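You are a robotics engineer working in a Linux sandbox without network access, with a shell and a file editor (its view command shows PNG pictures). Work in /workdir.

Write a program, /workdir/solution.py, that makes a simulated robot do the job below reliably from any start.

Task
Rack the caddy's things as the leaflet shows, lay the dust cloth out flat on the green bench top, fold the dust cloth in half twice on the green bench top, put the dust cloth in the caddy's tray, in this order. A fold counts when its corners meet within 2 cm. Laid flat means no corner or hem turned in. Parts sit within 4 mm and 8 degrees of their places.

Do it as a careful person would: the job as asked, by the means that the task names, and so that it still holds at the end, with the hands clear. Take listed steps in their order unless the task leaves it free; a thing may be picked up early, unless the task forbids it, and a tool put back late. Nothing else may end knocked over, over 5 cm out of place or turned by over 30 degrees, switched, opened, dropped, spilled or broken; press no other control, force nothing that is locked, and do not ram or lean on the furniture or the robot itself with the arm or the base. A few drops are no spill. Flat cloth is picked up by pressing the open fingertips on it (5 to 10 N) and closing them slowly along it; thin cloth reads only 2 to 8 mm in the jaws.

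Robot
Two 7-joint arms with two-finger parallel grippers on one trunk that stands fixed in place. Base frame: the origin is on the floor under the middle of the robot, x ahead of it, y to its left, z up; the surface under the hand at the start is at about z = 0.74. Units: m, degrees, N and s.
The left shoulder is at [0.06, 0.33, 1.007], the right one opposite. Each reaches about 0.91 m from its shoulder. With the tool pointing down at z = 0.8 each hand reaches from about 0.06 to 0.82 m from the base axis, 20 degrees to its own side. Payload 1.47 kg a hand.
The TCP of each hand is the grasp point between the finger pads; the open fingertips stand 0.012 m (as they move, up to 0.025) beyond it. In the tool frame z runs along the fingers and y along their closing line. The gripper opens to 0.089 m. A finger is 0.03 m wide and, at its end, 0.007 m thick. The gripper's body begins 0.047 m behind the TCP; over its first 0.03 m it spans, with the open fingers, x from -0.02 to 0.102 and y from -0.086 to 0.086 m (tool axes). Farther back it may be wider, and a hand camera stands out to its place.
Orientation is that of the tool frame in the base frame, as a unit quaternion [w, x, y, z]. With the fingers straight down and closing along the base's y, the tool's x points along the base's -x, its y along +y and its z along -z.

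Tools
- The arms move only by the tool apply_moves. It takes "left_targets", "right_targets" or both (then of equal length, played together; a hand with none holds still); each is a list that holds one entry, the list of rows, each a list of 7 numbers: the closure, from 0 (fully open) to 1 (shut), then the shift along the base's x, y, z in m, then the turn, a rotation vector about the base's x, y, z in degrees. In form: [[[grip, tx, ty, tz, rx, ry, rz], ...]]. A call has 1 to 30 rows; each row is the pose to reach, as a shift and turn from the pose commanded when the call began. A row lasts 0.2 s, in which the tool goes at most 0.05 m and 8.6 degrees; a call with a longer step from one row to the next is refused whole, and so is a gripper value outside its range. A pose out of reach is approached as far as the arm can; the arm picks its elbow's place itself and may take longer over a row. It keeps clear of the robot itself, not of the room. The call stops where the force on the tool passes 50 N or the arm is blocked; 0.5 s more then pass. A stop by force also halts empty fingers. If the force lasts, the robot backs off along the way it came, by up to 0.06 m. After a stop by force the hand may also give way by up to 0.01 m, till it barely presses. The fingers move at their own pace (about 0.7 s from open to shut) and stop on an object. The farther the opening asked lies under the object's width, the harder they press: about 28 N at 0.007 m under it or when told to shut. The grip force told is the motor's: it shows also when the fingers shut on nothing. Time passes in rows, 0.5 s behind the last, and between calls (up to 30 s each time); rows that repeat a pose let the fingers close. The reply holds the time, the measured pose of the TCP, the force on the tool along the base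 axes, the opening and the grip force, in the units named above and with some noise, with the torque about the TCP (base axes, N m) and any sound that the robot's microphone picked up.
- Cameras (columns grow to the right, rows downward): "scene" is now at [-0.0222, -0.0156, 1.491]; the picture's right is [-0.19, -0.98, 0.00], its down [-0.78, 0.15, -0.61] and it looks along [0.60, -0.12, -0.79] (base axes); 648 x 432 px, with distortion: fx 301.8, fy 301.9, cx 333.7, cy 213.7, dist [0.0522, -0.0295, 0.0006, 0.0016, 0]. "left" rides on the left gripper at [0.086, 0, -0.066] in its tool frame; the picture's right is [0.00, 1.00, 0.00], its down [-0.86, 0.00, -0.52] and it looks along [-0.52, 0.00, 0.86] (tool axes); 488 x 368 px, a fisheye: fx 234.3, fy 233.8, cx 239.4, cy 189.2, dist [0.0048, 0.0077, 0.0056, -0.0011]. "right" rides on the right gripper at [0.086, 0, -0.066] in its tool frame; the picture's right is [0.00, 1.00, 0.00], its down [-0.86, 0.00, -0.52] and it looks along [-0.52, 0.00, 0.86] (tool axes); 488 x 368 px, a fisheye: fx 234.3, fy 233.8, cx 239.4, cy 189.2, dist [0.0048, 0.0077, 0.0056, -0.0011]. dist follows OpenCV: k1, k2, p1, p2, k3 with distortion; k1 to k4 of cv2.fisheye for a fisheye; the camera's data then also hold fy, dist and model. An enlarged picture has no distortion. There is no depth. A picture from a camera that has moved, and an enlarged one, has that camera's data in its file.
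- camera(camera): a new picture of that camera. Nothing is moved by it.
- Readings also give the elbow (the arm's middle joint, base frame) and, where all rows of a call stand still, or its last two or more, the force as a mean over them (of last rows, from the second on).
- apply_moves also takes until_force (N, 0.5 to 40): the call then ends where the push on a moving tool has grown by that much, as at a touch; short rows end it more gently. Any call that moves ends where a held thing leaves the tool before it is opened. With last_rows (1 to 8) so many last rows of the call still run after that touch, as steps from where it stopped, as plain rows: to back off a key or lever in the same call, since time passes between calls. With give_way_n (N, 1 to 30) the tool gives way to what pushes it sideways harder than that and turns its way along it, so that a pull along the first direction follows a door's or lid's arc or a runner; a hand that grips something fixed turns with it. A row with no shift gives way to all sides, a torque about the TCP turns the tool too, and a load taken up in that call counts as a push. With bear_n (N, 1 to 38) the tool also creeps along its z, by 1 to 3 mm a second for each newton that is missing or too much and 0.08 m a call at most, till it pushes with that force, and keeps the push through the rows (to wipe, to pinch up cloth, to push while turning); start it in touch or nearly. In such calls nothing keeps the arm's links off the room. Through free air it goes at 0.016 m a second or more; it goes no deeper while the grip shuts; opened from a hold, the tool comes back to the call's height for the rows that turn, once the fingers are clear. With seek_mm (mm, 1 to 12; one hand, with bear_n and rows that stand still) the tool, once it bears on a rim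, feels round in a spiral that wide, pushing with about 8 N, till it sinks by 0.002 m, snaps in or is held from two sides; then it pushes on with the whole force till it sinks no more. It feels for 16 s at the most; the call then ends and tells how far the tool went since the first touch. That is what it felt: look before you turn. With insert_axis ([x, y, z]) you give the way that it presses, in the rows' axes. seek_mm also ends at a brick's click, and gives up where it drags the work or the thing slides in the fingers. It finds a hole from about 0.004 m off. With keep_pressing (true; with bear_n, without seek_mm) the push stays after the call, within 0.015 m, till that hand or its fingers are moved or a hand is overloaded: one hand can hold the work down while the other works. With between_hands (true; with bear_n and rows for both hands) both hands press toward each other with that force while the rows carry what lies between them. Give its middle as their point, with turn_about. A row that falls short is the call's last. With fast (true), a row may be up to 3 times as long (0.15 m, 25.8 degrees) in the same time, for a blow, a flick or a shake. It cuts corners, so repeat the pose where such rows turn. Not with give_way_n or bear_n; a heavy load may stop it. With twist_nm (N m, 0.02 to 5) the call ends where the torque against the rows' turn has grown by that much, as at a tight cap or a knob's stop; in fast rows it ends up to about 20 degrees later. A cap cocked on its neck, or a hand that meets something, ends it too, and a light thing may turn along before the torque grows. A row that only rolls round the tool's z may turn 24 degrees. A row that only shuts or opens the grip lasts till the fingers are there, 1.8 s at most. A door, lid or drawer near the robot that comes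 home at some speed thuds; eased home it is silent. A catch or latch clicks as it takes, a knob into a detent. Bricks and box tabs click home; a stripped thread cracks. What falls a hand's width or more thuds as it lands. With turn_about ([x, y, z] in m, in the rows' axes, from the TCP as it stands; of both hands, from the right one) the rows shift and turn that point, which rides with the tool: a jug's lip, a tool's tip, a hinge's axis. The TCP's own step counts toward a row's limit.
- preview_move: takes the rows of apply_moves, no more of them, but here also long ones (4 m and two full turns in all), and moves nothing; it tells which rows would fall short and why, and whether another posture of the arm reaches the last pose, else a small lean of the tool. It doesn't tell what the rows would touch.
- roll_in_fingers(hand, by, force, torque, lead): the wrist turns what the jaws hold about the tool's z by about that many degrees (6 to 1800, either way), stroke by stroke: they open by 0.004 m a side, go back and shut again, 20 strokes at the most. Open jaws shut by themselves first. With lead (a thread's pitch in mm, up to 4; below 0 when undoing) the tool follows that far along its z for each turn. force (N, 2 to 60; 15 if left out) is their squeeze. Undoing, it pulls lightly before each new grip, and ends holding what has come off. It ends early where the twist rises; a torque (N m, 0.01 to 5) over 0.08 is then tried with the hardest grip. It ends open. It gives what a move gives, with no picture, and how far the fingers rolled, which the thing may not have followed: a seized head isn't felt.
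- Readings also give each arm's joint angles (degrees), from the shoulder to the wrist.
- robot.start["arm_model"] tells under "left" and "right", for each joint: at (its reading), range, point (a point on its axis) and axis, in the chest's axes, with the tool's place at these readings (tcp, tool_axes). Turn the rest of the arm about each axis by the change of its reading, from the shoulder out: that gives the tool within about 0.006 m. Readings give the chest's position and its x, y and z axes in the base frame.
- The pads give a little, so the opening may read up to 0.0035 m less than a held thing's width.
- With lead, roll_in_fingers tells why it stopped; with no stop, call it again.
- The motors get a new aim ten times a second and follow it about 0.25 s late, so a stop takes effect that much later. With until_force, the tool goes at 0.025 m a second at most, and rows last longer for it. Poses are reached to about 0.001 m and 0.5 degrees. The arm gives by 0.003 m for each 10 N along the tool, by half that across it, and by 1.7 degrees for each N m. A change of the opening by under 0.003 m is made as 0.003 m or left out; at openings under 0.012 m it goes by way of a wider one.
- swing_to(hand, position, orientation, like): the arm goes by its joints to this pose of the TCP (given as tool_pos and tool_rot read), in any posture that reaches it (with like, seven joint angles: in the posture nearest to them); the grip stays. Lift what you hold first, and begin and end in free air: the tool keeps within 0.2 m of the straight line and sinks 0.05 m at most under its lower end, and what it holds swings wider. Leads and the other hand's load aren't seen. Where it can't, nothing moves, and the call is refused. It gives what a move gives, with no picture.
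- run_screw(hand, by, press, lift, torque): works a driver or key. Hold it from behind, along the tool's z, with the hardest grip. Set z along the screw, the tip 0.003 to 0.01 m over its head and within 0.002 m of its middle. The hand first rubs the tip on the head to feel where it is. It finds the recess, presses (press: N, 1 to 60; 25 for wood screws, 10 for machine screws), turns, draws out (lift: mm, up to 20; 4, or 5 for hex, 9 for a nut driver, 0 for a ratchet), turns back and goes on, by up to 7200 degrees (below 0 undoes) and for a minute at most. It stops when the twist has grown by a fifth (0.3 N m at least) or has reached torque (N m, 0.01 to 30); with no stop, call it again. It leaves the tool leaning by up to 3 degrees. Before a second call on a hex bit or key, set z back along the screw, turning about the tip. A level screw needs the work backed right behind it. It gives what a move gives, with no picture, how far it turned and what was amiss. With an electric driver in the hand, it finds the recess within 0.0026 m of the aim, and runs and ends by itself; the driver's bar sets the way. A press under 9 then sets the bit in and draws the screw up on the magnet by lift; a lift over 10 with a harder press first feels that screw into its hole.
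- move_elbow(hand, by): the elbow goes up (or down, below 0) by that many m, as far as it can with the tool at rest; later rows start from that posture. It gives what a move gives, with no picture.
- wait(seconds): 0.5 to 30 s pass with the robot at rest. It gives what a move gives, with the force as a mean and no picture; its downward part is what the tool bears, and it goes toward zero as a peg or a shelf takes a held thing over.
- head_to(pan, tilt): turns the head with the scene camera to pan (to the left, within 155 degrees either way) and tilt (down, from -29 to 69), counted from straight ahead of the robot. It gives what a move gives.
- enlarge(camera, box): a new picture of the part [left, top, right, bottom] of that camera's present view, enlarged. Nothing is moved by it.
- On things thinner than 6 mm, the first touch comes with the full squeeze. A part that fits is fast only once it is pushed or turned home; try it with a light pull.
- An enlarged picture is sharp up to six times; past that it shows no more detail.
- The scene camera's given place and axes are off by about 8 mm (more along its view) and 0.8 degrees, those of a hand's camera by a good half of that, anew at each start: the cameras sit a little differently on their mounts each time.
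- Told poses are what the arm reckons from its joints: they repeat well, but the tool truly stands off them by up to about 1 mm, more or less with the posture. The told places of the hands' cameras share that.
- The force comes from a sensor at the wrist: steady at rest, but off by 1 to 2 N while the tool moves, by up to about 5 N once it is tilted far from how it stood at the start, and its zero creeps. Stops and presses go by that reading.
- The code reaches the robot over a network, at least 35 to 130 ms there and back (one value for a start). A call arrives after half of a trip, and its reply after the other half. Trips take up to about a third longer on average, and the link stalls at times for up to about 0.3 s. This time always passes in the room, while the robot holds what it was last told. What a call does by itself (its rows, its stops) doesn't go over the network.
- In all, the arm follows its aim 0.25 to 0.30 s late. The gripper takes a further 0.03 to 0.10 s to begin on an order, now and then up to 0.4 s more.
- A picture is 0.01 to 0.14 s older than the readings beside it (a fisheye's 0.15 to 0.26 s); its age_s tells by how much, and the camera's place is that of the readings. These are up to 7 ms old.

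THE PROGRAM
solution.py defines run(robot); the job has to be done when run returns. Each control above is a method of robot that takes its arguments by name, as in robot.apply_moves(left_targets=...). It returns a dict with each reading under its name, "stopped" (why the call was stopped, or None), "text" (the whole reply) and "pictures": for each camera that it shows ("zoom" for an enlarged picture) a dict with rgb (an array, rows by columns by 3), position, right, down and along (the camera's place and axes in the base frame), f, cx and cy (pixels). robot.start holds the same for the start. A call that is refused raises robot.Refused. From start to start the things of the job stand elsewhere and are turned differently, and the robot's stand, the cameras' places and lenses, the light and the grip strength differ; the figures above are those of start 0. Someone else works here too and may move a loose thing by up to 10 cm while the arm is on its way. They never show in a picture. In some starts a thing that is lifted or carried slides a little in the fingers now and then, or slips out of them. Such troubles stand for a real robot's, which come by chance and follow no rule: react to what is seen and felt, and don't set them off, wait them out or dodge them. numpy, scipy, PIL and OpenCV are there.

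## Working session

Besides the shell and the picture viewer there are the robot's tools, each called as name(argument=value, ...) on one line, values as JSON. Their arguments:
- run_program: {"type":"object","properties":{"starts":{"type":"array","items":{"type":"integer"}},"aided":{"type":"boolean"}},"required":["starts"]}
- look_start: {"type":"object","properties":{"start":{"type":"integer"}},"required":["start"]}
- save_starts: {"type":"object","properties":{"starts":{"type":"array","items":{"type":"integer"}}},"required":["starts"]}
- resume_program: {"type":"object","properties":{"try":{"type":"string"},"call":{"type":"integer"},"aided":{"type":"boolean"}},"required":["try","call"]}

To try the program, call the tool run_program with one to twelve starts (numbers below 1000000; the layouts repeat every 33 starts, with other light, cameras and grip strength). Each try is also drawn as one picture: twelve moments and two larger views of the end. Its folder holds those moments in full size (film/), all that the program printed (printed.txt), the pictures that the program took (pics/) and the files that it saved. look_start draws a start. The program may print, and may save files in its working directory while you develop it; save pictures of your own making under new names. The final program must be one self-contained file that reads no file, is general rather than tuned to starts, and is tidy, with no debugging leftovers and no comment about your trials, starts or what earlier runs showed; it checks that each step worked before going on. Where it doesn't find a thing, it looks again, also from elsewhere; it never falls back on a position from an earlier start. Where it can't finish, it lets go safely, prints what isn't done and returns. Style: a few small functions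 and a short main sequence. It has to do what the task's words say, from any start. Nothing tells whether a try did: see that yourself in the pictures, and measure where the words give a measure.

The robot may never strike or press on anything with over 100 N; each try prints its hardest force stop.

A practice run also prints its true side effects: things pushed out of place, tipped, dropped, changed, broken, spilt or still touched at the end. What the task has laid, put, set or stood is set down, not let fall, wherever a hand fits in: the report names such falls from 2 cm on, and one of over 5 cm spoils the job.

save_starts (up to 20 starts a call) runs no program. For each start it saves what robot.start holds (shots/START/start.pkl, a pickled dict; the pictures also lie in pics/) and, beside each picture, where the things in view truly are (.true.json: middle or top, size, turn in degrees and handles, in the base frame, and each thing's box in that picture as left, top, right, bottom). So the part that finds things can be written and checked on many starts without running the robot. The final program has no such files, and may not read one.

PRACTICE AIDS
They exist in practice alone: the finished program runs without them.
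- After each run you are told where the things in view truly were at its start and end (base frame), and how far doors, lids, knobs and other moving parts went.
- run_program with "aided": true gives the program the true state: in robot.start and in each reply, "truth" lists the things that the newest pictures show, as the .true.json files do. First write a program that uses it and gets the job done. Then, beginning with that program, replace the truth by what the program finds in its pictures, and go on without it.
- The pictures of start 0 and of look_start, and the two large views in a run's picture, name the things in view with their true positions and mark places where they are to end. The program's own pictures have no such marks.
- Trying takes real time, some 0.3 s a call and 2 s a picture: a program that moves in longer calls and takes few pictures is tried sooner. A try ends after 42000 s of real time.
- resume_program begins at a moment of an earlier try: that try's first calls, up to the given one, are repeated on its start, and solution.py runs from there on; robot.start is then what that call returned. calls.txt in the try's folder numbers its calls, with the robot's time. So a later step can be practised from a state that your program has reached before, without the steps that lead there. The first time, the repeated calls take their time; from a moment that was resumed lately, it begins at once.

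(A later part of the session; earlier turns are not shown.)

run_program(starts=[0], aided=true)

```text
start 0: the program ran to its end; ended at 5 s after 9 calls; force stops 0; side effects: none; picture: runs/003_start0/film.png
truly, at the start (base frame, m): blue tester pot middle [0.452, -0.427, 0.774], turned -7.0 degrees; green tester pot middle [0.47, -0.282, 0.774], turned -7.0 degrees; red tester pot middle [0.615, -0.3, 0.774], turned -7.0 degrees; roller sleeve middle [0.606, -0.373, 0.796], turned -97.0 degrees; roller sleeve middle [0.597, -0.445, 0.796], turned -97.0 degrees; yellow edging tape middle [0.539, -0.324, 0.758], turned -97.0 degrees; purple edging tape middle [0.529, -0.403, 0.758], turned -97.0 degrees; sanding sponge middle [0.461, -0.355, 0.783], turned 173.0 degrees; dust cloth middle [0.606, 0.198, 0.757], its own corners [[0.7, 0.323, 0.745], [0.493, 0.284, 0.745], [0.498, 0.08, 0.755], [0.723, 0.114, 0.745]], 43% lying open; green bench top top [0.721, -0.12, 0.74], turned -90.0 degrees; caddy's tray top [0.534, -0.364, 0.746], turned -97.0 degrees; cloth tray middle [0.606, 0.196, 0.748], turned -81.0 degrees; paint caddy middle [0.59, -0.371, 0.775], turned -97.0 degrees; leaflet middle [0.898, -0.043, 0.873], turned -92.0 degrees
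truly, at the end (base frame, m): blue tester pot middle [0.452, -0.427, 0.774], turned -7.0 degrees; green tester pot middle [0.47, -0.282, 0.774], turned -7.0 degrees; red tester pot middle [0.615, -0.3, 0.774], turned -7.0 degrees; roller sleeve middle [0.606, -0.373, 0.796], turned -97.0 degrees; roller sleeve middle [0.597, -0.445, 0.796], turned -97.0 degrees; yellow edging tape middle [0.539, -0.324, 0.758], turned -97.0 degrees; purple edging tape middle [0.529, -0.403, 0.758], turned -97.0 degrees; sanding sponge middle [0.461, -0.355, 0.783], turned 173.0 degrees; dust cloth middle [0.606, 0.198, 0.757], its own corners [[0.7, 0.323, 0.745], [0.493, 0.284, 0.745], [0.498, 0.08, 0.755], [0.723, 0.114, 0.745]], 43% lying open; green bench top top [0.721, -0.12, 0.74], turned -90.0 degrees; caddy's tray top [0.534, -0.364, 0.746], turned -97.0 degrees
t: 4.1
left_tool_pos: [0.3921, 0.4804, 1.0446]
left_tool_rot: [0.0, 0.0, 1.0, 0.0]
left_contact_force: [0.1, 0.1, -0.2]
left_torque: [0.0, 0.01, 0.0]
left_gripper_width: 0.0889
left_grip_force: 0.1
left_joint angles: [44.0, -41.1, -50.0, 124.2, -30.3, 85.7, -175.4]
left_elbow: [-0.0318, 0.4748, 1.2499]
right_tool_pos: [0.2982, -0.6202, 1.0506]
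right_tool_rot: [0.0, -0.001, 1.0, 0.0]
right_contact_force: [0.1, -0.1, -0.3]
right_torque: [0.01, 0.01, 0.0]
right_gripper_width: 0.0889
right_grip_force: 0.1
right_joint angles: [55.7, -78.2, -50.0, 116.5, -58.3, 118.2, -175.4]
right_elbow: [-0.0641, -0.5841, 1.0999]
left joints allow a turn about the tool's z of: [40.0, -360.0]
right joints allow a turn about the tool's z of: [360.0, -10.0]
chest position: [0.0001, -0.0002, 1.0068]
chest axes: [[1.0, 0.0, 0.0], [0.0, 1.0, 0.0], [0.0, 0.0, 1.0]]
head pan, tilt: [-11.0, 52.2]
dict_keys(['stopped', 'text', 't', 'left_tool_pos', 'left_tool_rot', 'left_contact_force', 'left_torque', 'left_gripper_width', 'left_grip_force', 'left_joint angles', 'left_elbow', 'right_tool_pos', 'right_tool_rot', 'right_contact_force', 'right_torque', 'right_gripper_width', 'right_grip_force', 'right_joint angles', 'right_elbow', "left joints allow a turn about the tool's z of", "right joints allow a turn about the tool's z of", 'chest position', 'chest axes', 'head pan, tilt', 'truth', 'pictures']) dict_keys([])
taken
dict_keys(['stopped', 'text', 'taken', 'truth', 'pictures'])
3.69 times; it has an f, cx and cy of its own
{'position': array([-0.0222, -0.0155,  1.491 ]), 'right': array([-0.1913, -0.9815,  0.    ]), 'down': array([-0.7756,  0.1512, -0.6128]), 'along': array([ 0.6015, -0.1172, -0.7902]), 'f': 1112.5, 'cx': 447.3, 'cy': 578.2, 'age_s': 0.044, 'rgb': (436, 648, 3)}
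6.81 times; it has an f, cx and cy of its own
6.83 times; it has an f, cx and cy of its own
6.97 times; it has an f, cx and cy of its own
6.97 times; it has an f, cx and cy of its own
3.80 times; it has an f, cx and cy of its own
4.60 times; it has an f, cx and cy of its own
```

```bash
cd /workdir; ls runs/003_start0 runs/003_start0/*/; cat runs/003_start0/calls.txt; python3 - <<'E'
import cv2,glob,numpy as np
fs=sorted(glob.glob('runs/003_start0/pics/*zoom*.png'));print(fs)
ims=[cv2.imread(f) for f in fs]; print([i.shape for i in ims])
def pad(i):
    o=np.zeros((440,648,3),np.uint8);o[:i.shape[0],:i.shape[1]]=i[:440,:648];return o
ims=[pad(i) for i in ims]
cv2.imwrite('/tmp/a.png',np.vstack([np.hstack(ims[1:3]),np.hstack(ims[3:5]),np.hstack(ims[5:7])]))
E
```

```text
runs/003_start0:
calls.txt
film
film.png
pics
printed.txt
solution.py

runs/003_start0/film/:
00_0s.png
01_0s.png
02_0s.png
03_4s.png
04_4s.png
05_4s.png
06_4s.png
07_4s.png
08_4s.png
09_5s.png
10_5s.png
11_5s.png

runs/003_start0/pics/:
000_left.json
000_left.png
000_right.json
000_right.png
000_scene.json
000_scene.png
002_scene.json
002_scene.png
003_zoom.json
003_zoom.png
004_zoom.json
004_zoom.png
005_zoom.json
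005_zoom.png
006_zoom.json
006_zoom.png
007_zoom.json
007_zoom.png
008_zoom.json
008_zoom.png
009_zoom.json
009_zoom.png
1 4.1 s apply_moves
2 4.2 s camera
3 4.2 s enlarge
4 4.4 s enlarge
5 4.5 s enlarge
6 4.6 s enlarge
7 4.7 s enlarge
8 4.8 s enlarge
9 4.9 s enlarge
['runs/003_start0/pics/003_zoom.png', 'runs/003_start0/pics/004_zoom.png', 'runs/003_start0/pics/005_zoom.png', 'runs/003_start0/pics/006_zoom.png', 'runs/003_start0/pics/007_zoom.png', 'runs/003_start0/pics/008_zoom.png', 'runs/003_start0/pics/009_zoom.png']
[(436, 648, 3), (436, 648, 3), (436, 648, 3), (436, 648, 3), (436, 648, 3), (436, 648, 3), (436, 648, 3)]
```

View /tmp/a.png

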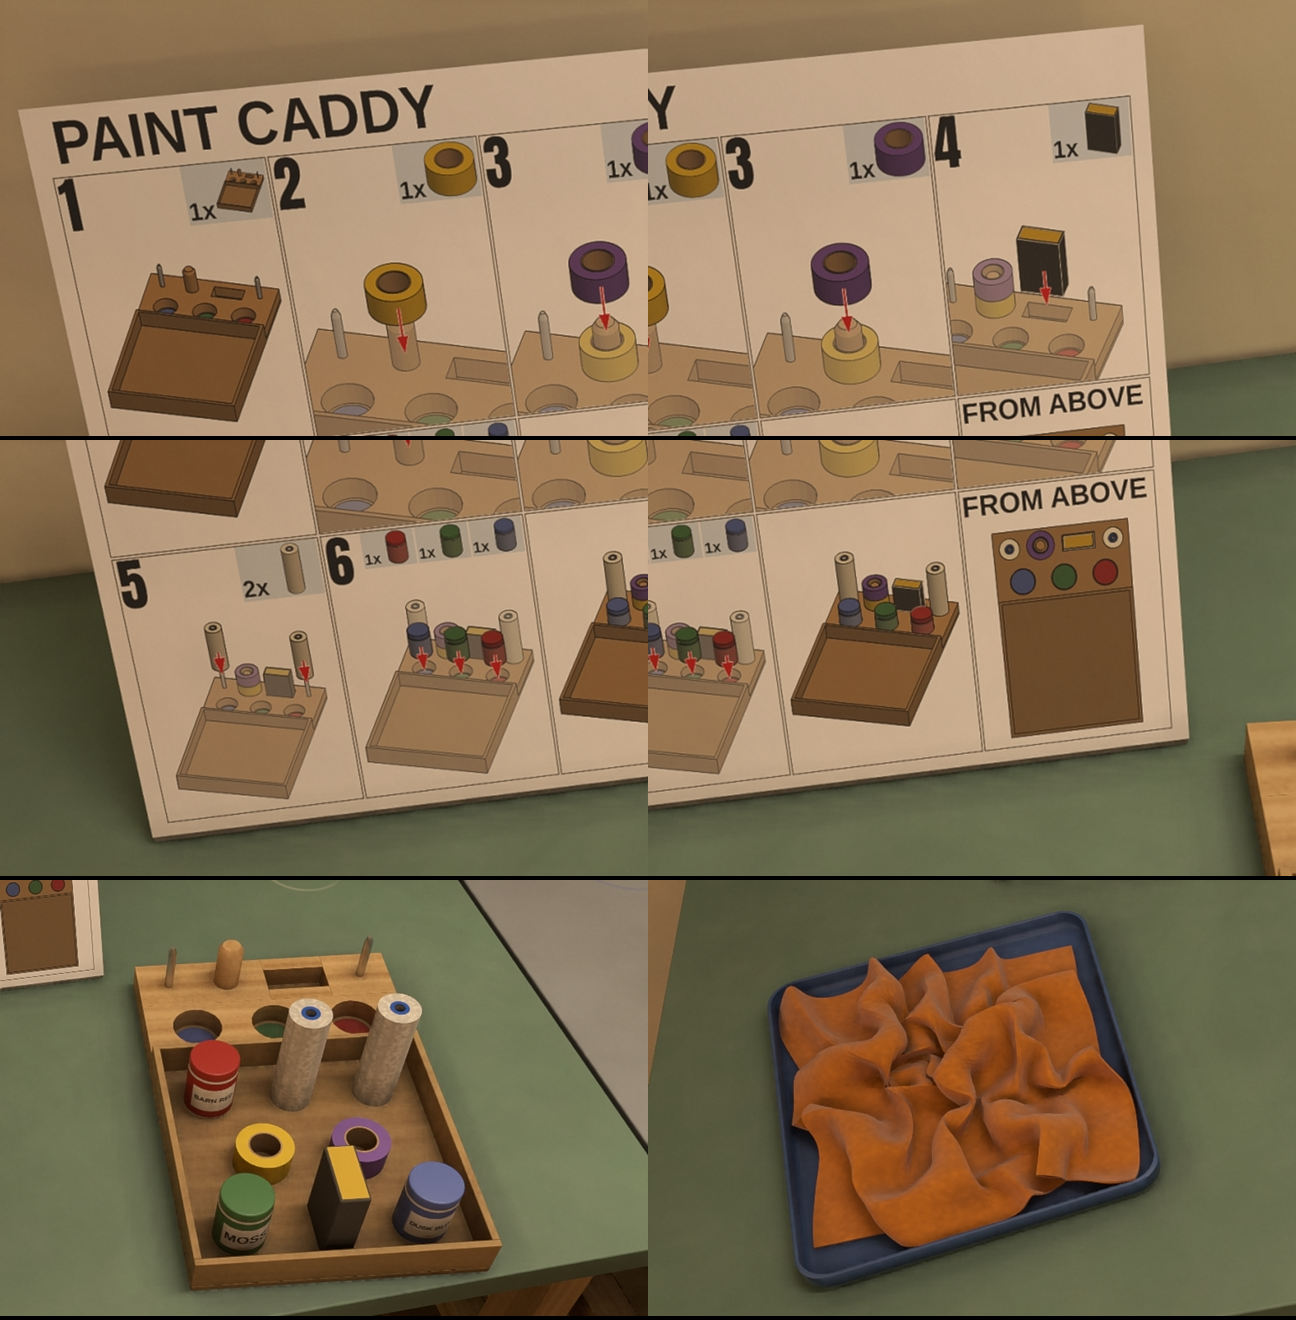

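```bash
cd /workdir; python3 - <<'E'
import json,glob,pickle,numpy as np
for i in range(33):
    d=pickle.load(open(f'shots/{i}/start.pkl','rb'))
    p=d['pictures']
    print(i,d['left_tool_pos'],np.round(d['left_joint angles']).astype(int),d['right_tool_pos'],np.round(d['right_joint angles']).astype(int),d['chest position'][2],p['scene']['position'].round(2),p['scene']['f'],p['left']['f'],p['left']['model'],d['right_tool_rot'][1],d['left_tool_rot'][1])
E
python3 -c "import mujoco; print(mujoco.__version__)"; python3 - <<'E'
import pkgutil; print(sorted(m.name for m in pkgutil.iter_modules() if 'site-packages' in str(m.module_finder)))
E
```

```text
0 [0.522, 0.0906, 1.0439] [   6    9   24   94   -4   78 -150] [0.4283, -0.295, 1.0507] [  62  -32  -44  123  -22   82 -154] 1.0068 [-0.02 -0.02  1.49] 301.8 234.3 fisheye -0.001 -0.001
1 [0.5073, 0.0863, 1.0801] [   7    7   23   91   -3   83 -150] [0.2953, -0.6542, 1.062] [-51 -15  -2 117  -1  78 127] 1.007 [-0.02  0.    1.49] 300.1 234.3 fisheye 0.0 0.0
2 [0.4586, 0.0623, 0.9871] [  27    1    7  112    0   67 -146] [0.2648, -0.6743, 1.0602] [-39 -16 -17 117  -5  78 125] 1.007 [-0.01 -0.01  1.5 ] 336.5 234.3 fisheye 0.0 0.0
3 [0.4457, 0.1233, 1.0303] [  48   -8  -18  115   -3   73 -150] [0.324, -0.6311, 1.0899] [-52 -15   3 112   1  83 130] 1.007 [-0.02  0.01  1.49] 307.0 234.3 fisheye -0.001 0.0
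4 [0.4374, 0.1504, 1.0636] [  40  -12  -13  114   -3   78 -152] [0.3928, -0.2455, 1.0969] [  76  -40  -42  119  -25   93 -139] 1.0071 [-0.02 -0.01  1.49] 274.9 234.3 fisheye 0.001 0.001
5 [0.3748, 0.1149, 1.0678] [  61  -21  -22  120   -8   80 -138] [0.294, -0.6551, 1.0971] [-18 -18 -30 111  -9  84 134] 1.007 [-0.02  0.    1.49] 292.1 234.3 fisheye 0.0 -0.001
6 [0.4599, 0.0535, 0.992] [  26    2    8  110    0   68 -145] [0.4061, -0.3471, 1.0484] [-61 -39  43 127  26  84 152] 1.0069 [-0.02 -0.    1.49] 293.6 234.3 fisheye 0.001 0.0
7 [0.3832, 0.0816, 1.0748] [  42  -14   -4  114   -1   80 -142] [0.3968, -0.3337, 1.0466] [  61  -43  -44  128  -28   87 -152] 1.007 [-0.02 -0.    1.49] 286.9 234.3 fisheye 0.001 -0.001
8 [0.3657, 0.1404, 1.0789] [  61  -26  -23  121  -10   83 -138] [0.4204, -0.193, 1.0335] [  81  -30  -48  123  -22   78 -139] 1.0072 [-0.02 -0.    1.5 ] 270.1 234.3 fisheye 0.0 -0.001
9 [0.4621, 0.0206, 1.0748] [  23    6   16   92   -2   82 -141] [0.4425, -0.4633, 1.0185] [-78 -23  50 122  18  74 145] 1.007 [-0.02 -0.01  1.49] 328.3 234.3 fisheye 0.0 0.001
10 [0.493, 0.0307, 0.9923] [  13   11   24  100   -5   70 -142] [0.4568, -0.3106, 1.0181] [  69  -30  -54  123  -25   76 -156] 1.007 [-0.02 -0.    1.49] 287.4 234.3 fisheye 0.0 0.0
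11 [0.4254, 0.1823, 1.0268] [  39  -17  -15  124   -4   73 -154] [0.4083, -0.2184, 1.0699] [  78  -35  -45  121  -24   86 -139] 1.0069 [-0.02  0.    1.49] 282.4 234.3 fisheye -0.001 0.0
12 [0.3892, -0.0478, 1.089] [  46    5    4   92    0   84 -131] [0.4104, -0.4759, 1.0863] [-75 -27  40 116  17  86 141] 1.007 [-0.02 -0.01  1.49] 315.9 234.3 fisheye -0.001 -0.002
13 [0.4424, 0.1356, 1.0303] [  44  -10  -16  117   -3   73 -151] [0.2941, -0.655, 1.0737] [-23 -17 -26 115  -8  81 133] 1.0072 [-0.02 -0.    1.5 ] 307.6 234.3 fisheye 0.0 0.0
14 [0.4559, 0.0795, 0.9977] [  28   -1    4  113    0   68 -148] [0.3953, -0.4117, 1.0466] [-60 -34  36 128  19  81 147] 1.007 [-0.03 -0.    1.48] 336.2 234.3 fisheye 0.001 0.001
15 [0.4591, 0.0572, 0.9976] [  27    2    8  110    0   69 -146] [0.2549, -0.6801, 1.0036] [-51 -15  -9 126  -2  68 121] 1.0069 [-0.02 -0.01  1.49] 302.0 234.3 fisheye 0.0 0.0
16 [0.4625, -0.0145, 1.0558] [  31   10   10   90   -2   80 -138] [0.382, -0.4035, 1.0615] [-62 -38  36 128  21  85 145] 1.007 [-0.02 -0.02  1.49] 274.6 234.3 fisheye 0.0 0.001
17 [0.3801, 0.0924, 1.0883] [  50  -16  -11  113   -3   82 -141] [0.4278, -0.3405, 1.0673] [-66 -37  47 120  26  87 153] 1.007 [-0.02 -0.    1.5 ] 290.7 234.3 fisheye -0.001 0.0
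18 [0.4238, 0.1857, 1.0037] [  38  -17  -15  128   -5   69 -154] [0.4444, -0.1294, 1.0216] [  54  -10  -25  117   -4   72 -149] 1.0072 [-0.01  0.    1.49] 279.6 234.3 fisheye 0.0 0.0
19 [0.3895, 0.0415, 1.0734] [  35   -8    6  108    1   80 -140] [0.358, -0.2934, 1.097] [  57  -43  -31  125  -21   93 -149] 1.007 [-0.02 -0.01  1.49] 343.5 234.3 fisheye 0.0 0.0
20 [0.4528, 0.0945, 1.0505] [  29   -4    2  108    0   76 -149] [0.3066, -0.6457, 1.0732] [-49 -15  -2 115  -1  80 129] 1.007 [-0.02  0.01  1.49] 294.5 234.3 fisheye 0.0 0.0
21 [0.4619, 0.0274, 1.0628] [  26    5   11   96   -1   80 -142] [0.2553, -0.6798, 1.0551] [-70 -16   8 118   2  77 117] 1.0071 [-0.02 -0.01  1.5 ] 308.5 234.3 fisheye 0.0 0.0
22 [0.489, 0.0261, 1.0609] [  19   10   18   90   -3   81 -142] [0.4288, -0.45, 1.0662] [-72 -26  43 118  18  82 146] 1.0071 [-0.02 -0.01  1.49] 295.0 234.3 fisheye -0.001 0.0
23 [0.3893, 0.0423, 1.0859] [  33   -8    8  106    1   82 -140] [0.2667, -0.673, 1.0004] [ -8 -21 -45 126 -16  70 135] 1.0069 [-0.02 -0.01  1.49] 296.8 234.3 fisheye 0.0 0.0
24 [0.3893, -0.0439, 1.0816] [  43    4    6   94    0   82 -131] [0.4313, -0.4734, 1.0445] [-65 -21  38 120  13  77 148] 1.0069 [-0.02 -0.01  1.5 ] 307.5 234.3 fisheye -0.001 -0.001
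25 [0.3608, 0.1523, 1.0959] [  61  -27  -23  119  -10   86 -139] [0.522, -0.2292, 0.9893] [ -73   22   95  113  -23   71 -150] 1.0069 [-0.02  0.01  1.5 ] 317.3 234.3 fisheye 0.0 0.0
26 [0.4385, 0.148, 0.9987] [  40  -11  -13  123   -3   68 -152] [0.419, -0.1964, 1.0884] [  81  -30  -46  115  -21   87 -140] 1.0073 [-0.02  0.01  1.49] 326.1 234.3 fisheye 0.0 -0.001
27 [0.3805, 0.0911, 1.0897] [  50  -16  -11  112   -3   83 -141] [0.4747, -0.3266, 1.0047] [  73  -29  -62  122  -26   75 -157] 1.0071 [-0.02 -0.    1.49] 328.3 234.3 fisheye -0.001 0.0
28 [0.3882, 0.0484, 1.0496] [  36   -9    4  113    1   76 -140] [0.2922, -0.6563, 1.0822] [-23 -17 -27 114  -8  82 132] 1.0069 [-0.02 -0.    1.49] 307.5 234.3 fisheye -0.001 0.0
29 [0.4473, 0.1184, 1.0259] [  41   -7  -12  115   -2   72 -150] [0.3013, -0.6499, 1.0356] [-23 -17 -26 121  -8  74 134] 1.0071 [-0.01 -0.01  1.51] 309.7 234.3 fisheye -0.001 0.0
30 [0.389, 0.0448, 1.0924] [  35   -8    5  106    1   83 -140] [0.4393, -0.3766, 1.0645] [-61 -28  42 119  18  82 156] 1.0071 [-0.02  0.    1.5 ] 289.4 234.3 fisheye 0.0 0.0
31 [0.4045, 0.2255, 1.0941] [  36  -24  -15  118   -6   85 -157] [0.3717, -0.5815, 1.075] [-49 -15   9 115   2  80 139] 1.0071 [-0.02  0.    1.49] 295.2 234.3 fisheye 0.0 0.0
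32 [0.4592, 0.0567, 1.0065] [  27    1    7  109    0   70 -145] [0.4515, -0.4355, 1.0101] [-67 -20  46 124  15  72 152] 1.0071 [-0.03 -0.02  1.48] 272.9 234.3 fisheye -0.001 -0.001
3.10.0
['OpenGL', 'PIL', 'absl', 'etils', 'fsspec', 'glfw', 'importlib_resources', 'mujoco', 'numpy', 'scipy', 'typing_extensions', 'zipp']
```

View /workdir/runs/003_start0/film.png

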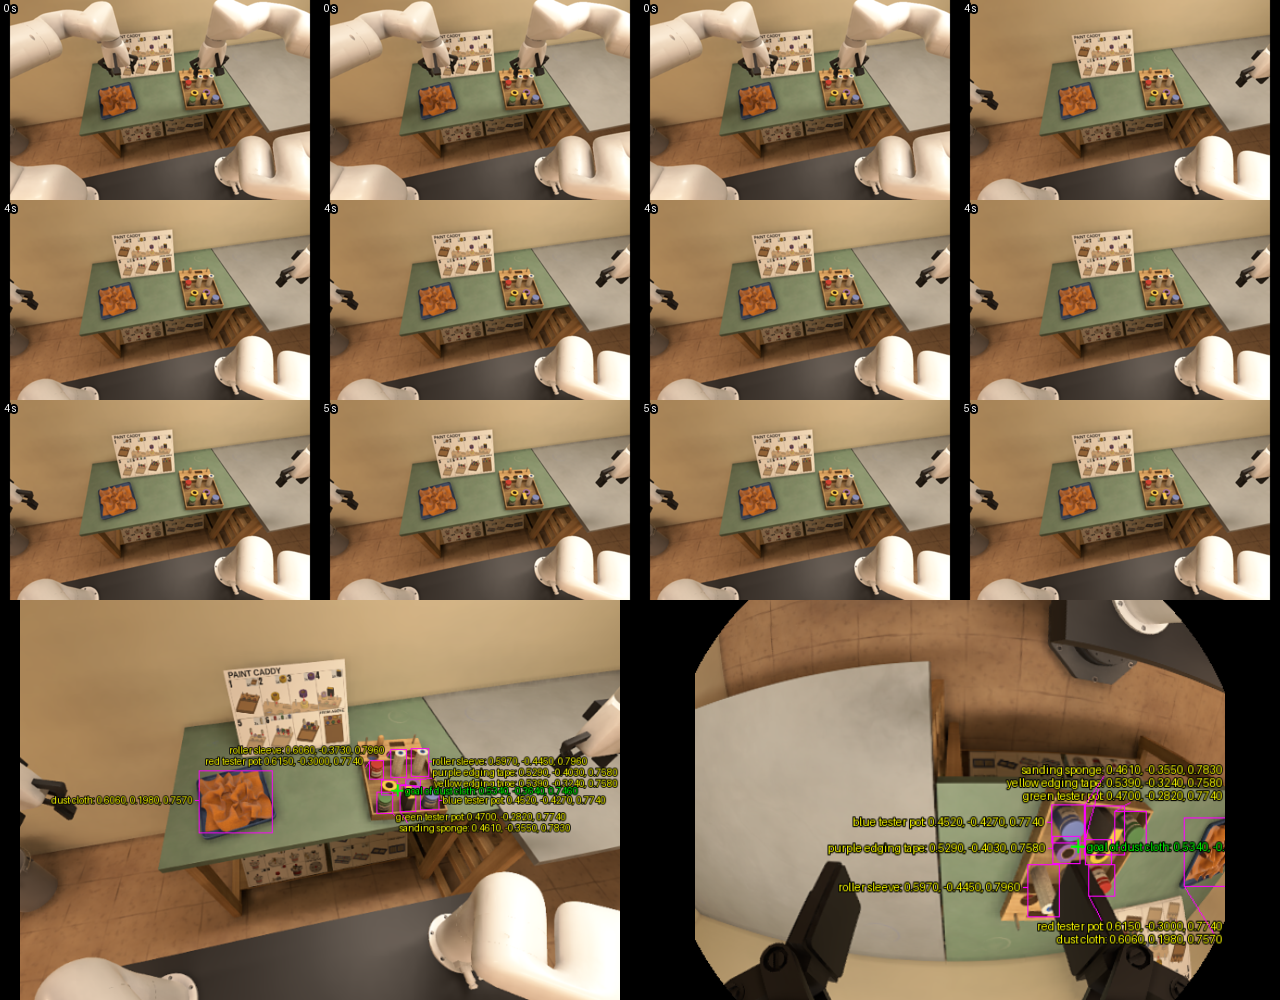

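```bash
mkdir -p /workdir/dev; cd /workdir/dev; cat > kin.py <<'E'
import numpy as np, pickle
from scipy.spatial.transform import Rotation as Rot
class Arm:
    def __init__(s,m,chest):
        s.at=np.array(m['at']);s.rng=np.array(m['range']);s.pt=np.array(m['point'])+chest;s.ax=np.array(m['axis']);s.ax/=np.linalg.norm(s.ax,axis=1)[:,None]
        s.tcp=np.array(m['tcp'])+chest;s.R=np.array(m['tool_axes']).T
    def fk(s,q):
        R=np.eye(3);t=np.zeros(3);pts=[];axs=[]
        Rs=Rot.from_rotvec(s.ax*np.radians(q-s.at)[:,None]).as_matrix()
        for i in range(7):
            pts.append(R@s.pt[i]+t);axs.append(R@s.ax[i])
            t=t+R@(s.pt[i]-Rs[i]@s.pt[i]);R=R@Rs[i]
        return R@s.tcp+t,R@s.R,np.array(pts),np.array(axs)
    def ik(s,p,R,q0,n=60):
        q=np.array(q0,float)
        for _ in range(n):
            P,Q,pts,axs=s.fk(q)
            e=np.r_[p-P,0.3*Rot.from_matrix(R@Q.T).as_rotvec()]
            if np.linalg.norm(e)<2e-4: break
            J=np.r_[np.cross(axs,P-pts).T,0.3*axs.T]
            dq=np.degrees(J.T@np.linalg.solve(J@J.T+4e-4*np.eye(6),e))
            q=np.clip(q+dq*min(1,20/np.abs(dq).max()),s.rng[:,0]+2,s.rng[:,1]-2)
        return q,np.linalg.norm(e)
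def down(yaw,lean=0,toward=0):
    R=Rot.from_euler('z',yaw,degrees=True)*Rot.from_euler('x',180,degrees=True)
    a=np.radians(toward)
    return (Rot.from_rotvec(np.radians(lean)*np.array([np.sin(a),-np.cos(a),0]))*R).as_matrix()
def arms(i=0):
    d=pickle.load(open(f'/workdir/shots/{i}/start.pkl','rb'))
    return {h:Arm(d['arm_model'][h],np.array(d['chest position'])) for h in('left','right')}
if __name__=='__main__':
    A=arms()
    d=pickle.load(open(f'/workdir/shots/9/start.pkl','rb'))
    for h in A: print(A[h].fk(np.array(d[h+'_joint angles']))[:2],d[h+'_tool_pos'])
    for h,sg in(('left',1),('right',-1)):
        q,e=A[h].ik(np.array([0.25,0.65*sg,1.05]),down(60*sg),[-60,-15,0,115,0,80,0]);print(h,q.round(),e)
    for z in(0.75,0.85,0.95,1.05):
      for lean in(0,15,30,45,60):
        r=0.5;q=np.array([0,0,0,110,0,60,0.])
        while True:
            q2,e=A['right'].ik(np.array([0.06+r,-0.33,z]),down(0,lean),q)
            if e>1e-3:break
            q=q2;r+=0.005
        print(z,lean,round(r-0.005,3),q.round(),end=' | ')
      print()
E
python3 kin.py
cd /workdir; cat > solution.py <<'E'
import numpy as np, cv2, json
from scipy.spatial.transform import Rotation as Rot
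def quat(yaw):
    q=(Rot.from_euler('z',yaw,degrees=True)*Rot.from_euler('x',180,degrees=True)).as_quat(); return [float(q[3]),*map(float,q[:3])]
def px(p,X):
    d=np.array(X)-p['position']; z=d@p['along']; return np.array([p['cx']+p['f']*(d@p['right'])/z,p['cy']+p['f']*(d@p['down'])/z])
def run(robot):
    for h,sg in(('left',1),('right',-1)):
        r=robot.swing_to(hand=h,position=[0.22,0.68*sg,1.08],orientation=quat(65*sg),like=[-65,-15,0,115,0,80,0])
        print(r['t'],r[h+'_joint angles'])
    r=robot.head_to(pan=-5,tilt=45); print(r['pictures'].keys())
    r=robot.camera(camera='scene'); T=r['truth']; json.dump(T,open('truth.json','w'))
    p=r['pictures']['scene']
    for n,s in(('leaflet',60),('paint caddy',70),('cloth tray',60)):
        t=[t for t in T if t['name']==n]
        if t:
            u=px(p,t[0]['centre']); robot.enlarge(camera='scene',box=[int(u[0]-1.5*s),int(u[1]-s),int(u[0]+1.5*s),int(u[1]+s)])
E
```

```text
(array([0.46236384, 0.02031224, 1.07420515]), array([[-9.99999824e-01,  7.55427552e-04,  2.66051282e-04],
       [ 7.55421025e-04,  9.99999839e-01, -2.45906568e-05],
       [-2.66069816e-04, -2.44896708e-05, -9.99999984e-01]])) [0.4621, 0.0206, 1.0748]
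(array([ 0.44261293, -0.46425369,  1.01862367]), array([[-9.99999929e-01, -6.53141125e-04,  7.80208202e-05],
       [-6.53084797e-04,  9.99999809e-01,  4.65260626e-04],
       [-7.82746761e-05,  4.65109618e-04, -9.99999914e-01]])) [0.4425, -0.4633, 1.0185]
left [-60. -21.   0. 124.   0.  77.   1.] 7.923836279231903e-06
right [-60. -21.   0. 124.   0.  77.   1.] 8.255729622529123e-06
0.75 0 0.725 [ 0. 80.  0. 25. -0. 75.  0.] | 0.75 15 0.785 [ 0. 81.  0. 27. -0. 57.  0.] | 0.75 30 0.83 [ 0. 81.  0. 34. -0. 35.  0.] | 0.75 45 0.86 [ 0. 86. -0. 33. -0. 15.  0.] | 0.75 60 0.87 [ 0. 98. -0. 23.  0. -1.  0.] | 
0.85 0 0.715 [ 0. 65.  0. 35. -0. 80.  0.] | 0.85 15 0.78 [ 0. 68.  0. 35. -0. 62.  0.] | 0.85 30 0.835 [ 0. 72.  0. 34. -0. 44.  0.] | 0.85 45 0.875 [ 0. 79. -0. 30.  0. 26. -0.] | 0.85 60 0.89 [ 0. 83. -0. 34.  0.  3. -0.] | 
0.95 0 0.695 [ 0. 58.  0. 31. -0. 91.  0.] | 0.95 15 0.765 [ 0. 62.  0. 29. -0. 74.  0.] | 0.95 30 0.825 [ 0. 64.  0. 33. -0. 53.  0.] | 0.95 45 0.875 [ 0. 74. -0. 23. -0. 38.  0.] | 0.95 60 0.9 [ 0. 77. -0. 29.  0. 15. -0.] | 
1.05 0 0.655 [  0.  49.   0.  31.  -0. 100.   0.] | 1.05 15 0.73 [ 0. 52.  0. 30. -0. 83.  0.] | 1.05 30 0.8 [ 0. 58.  0. 27. -0. 65.  0.] | 1.05 45 0.855 [ 0. 61.  0. 30. -0. 44.  0.] | 1.05 60 0.89 [ 0. 65. -0. 34.  0. 21. -0.] | 
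```

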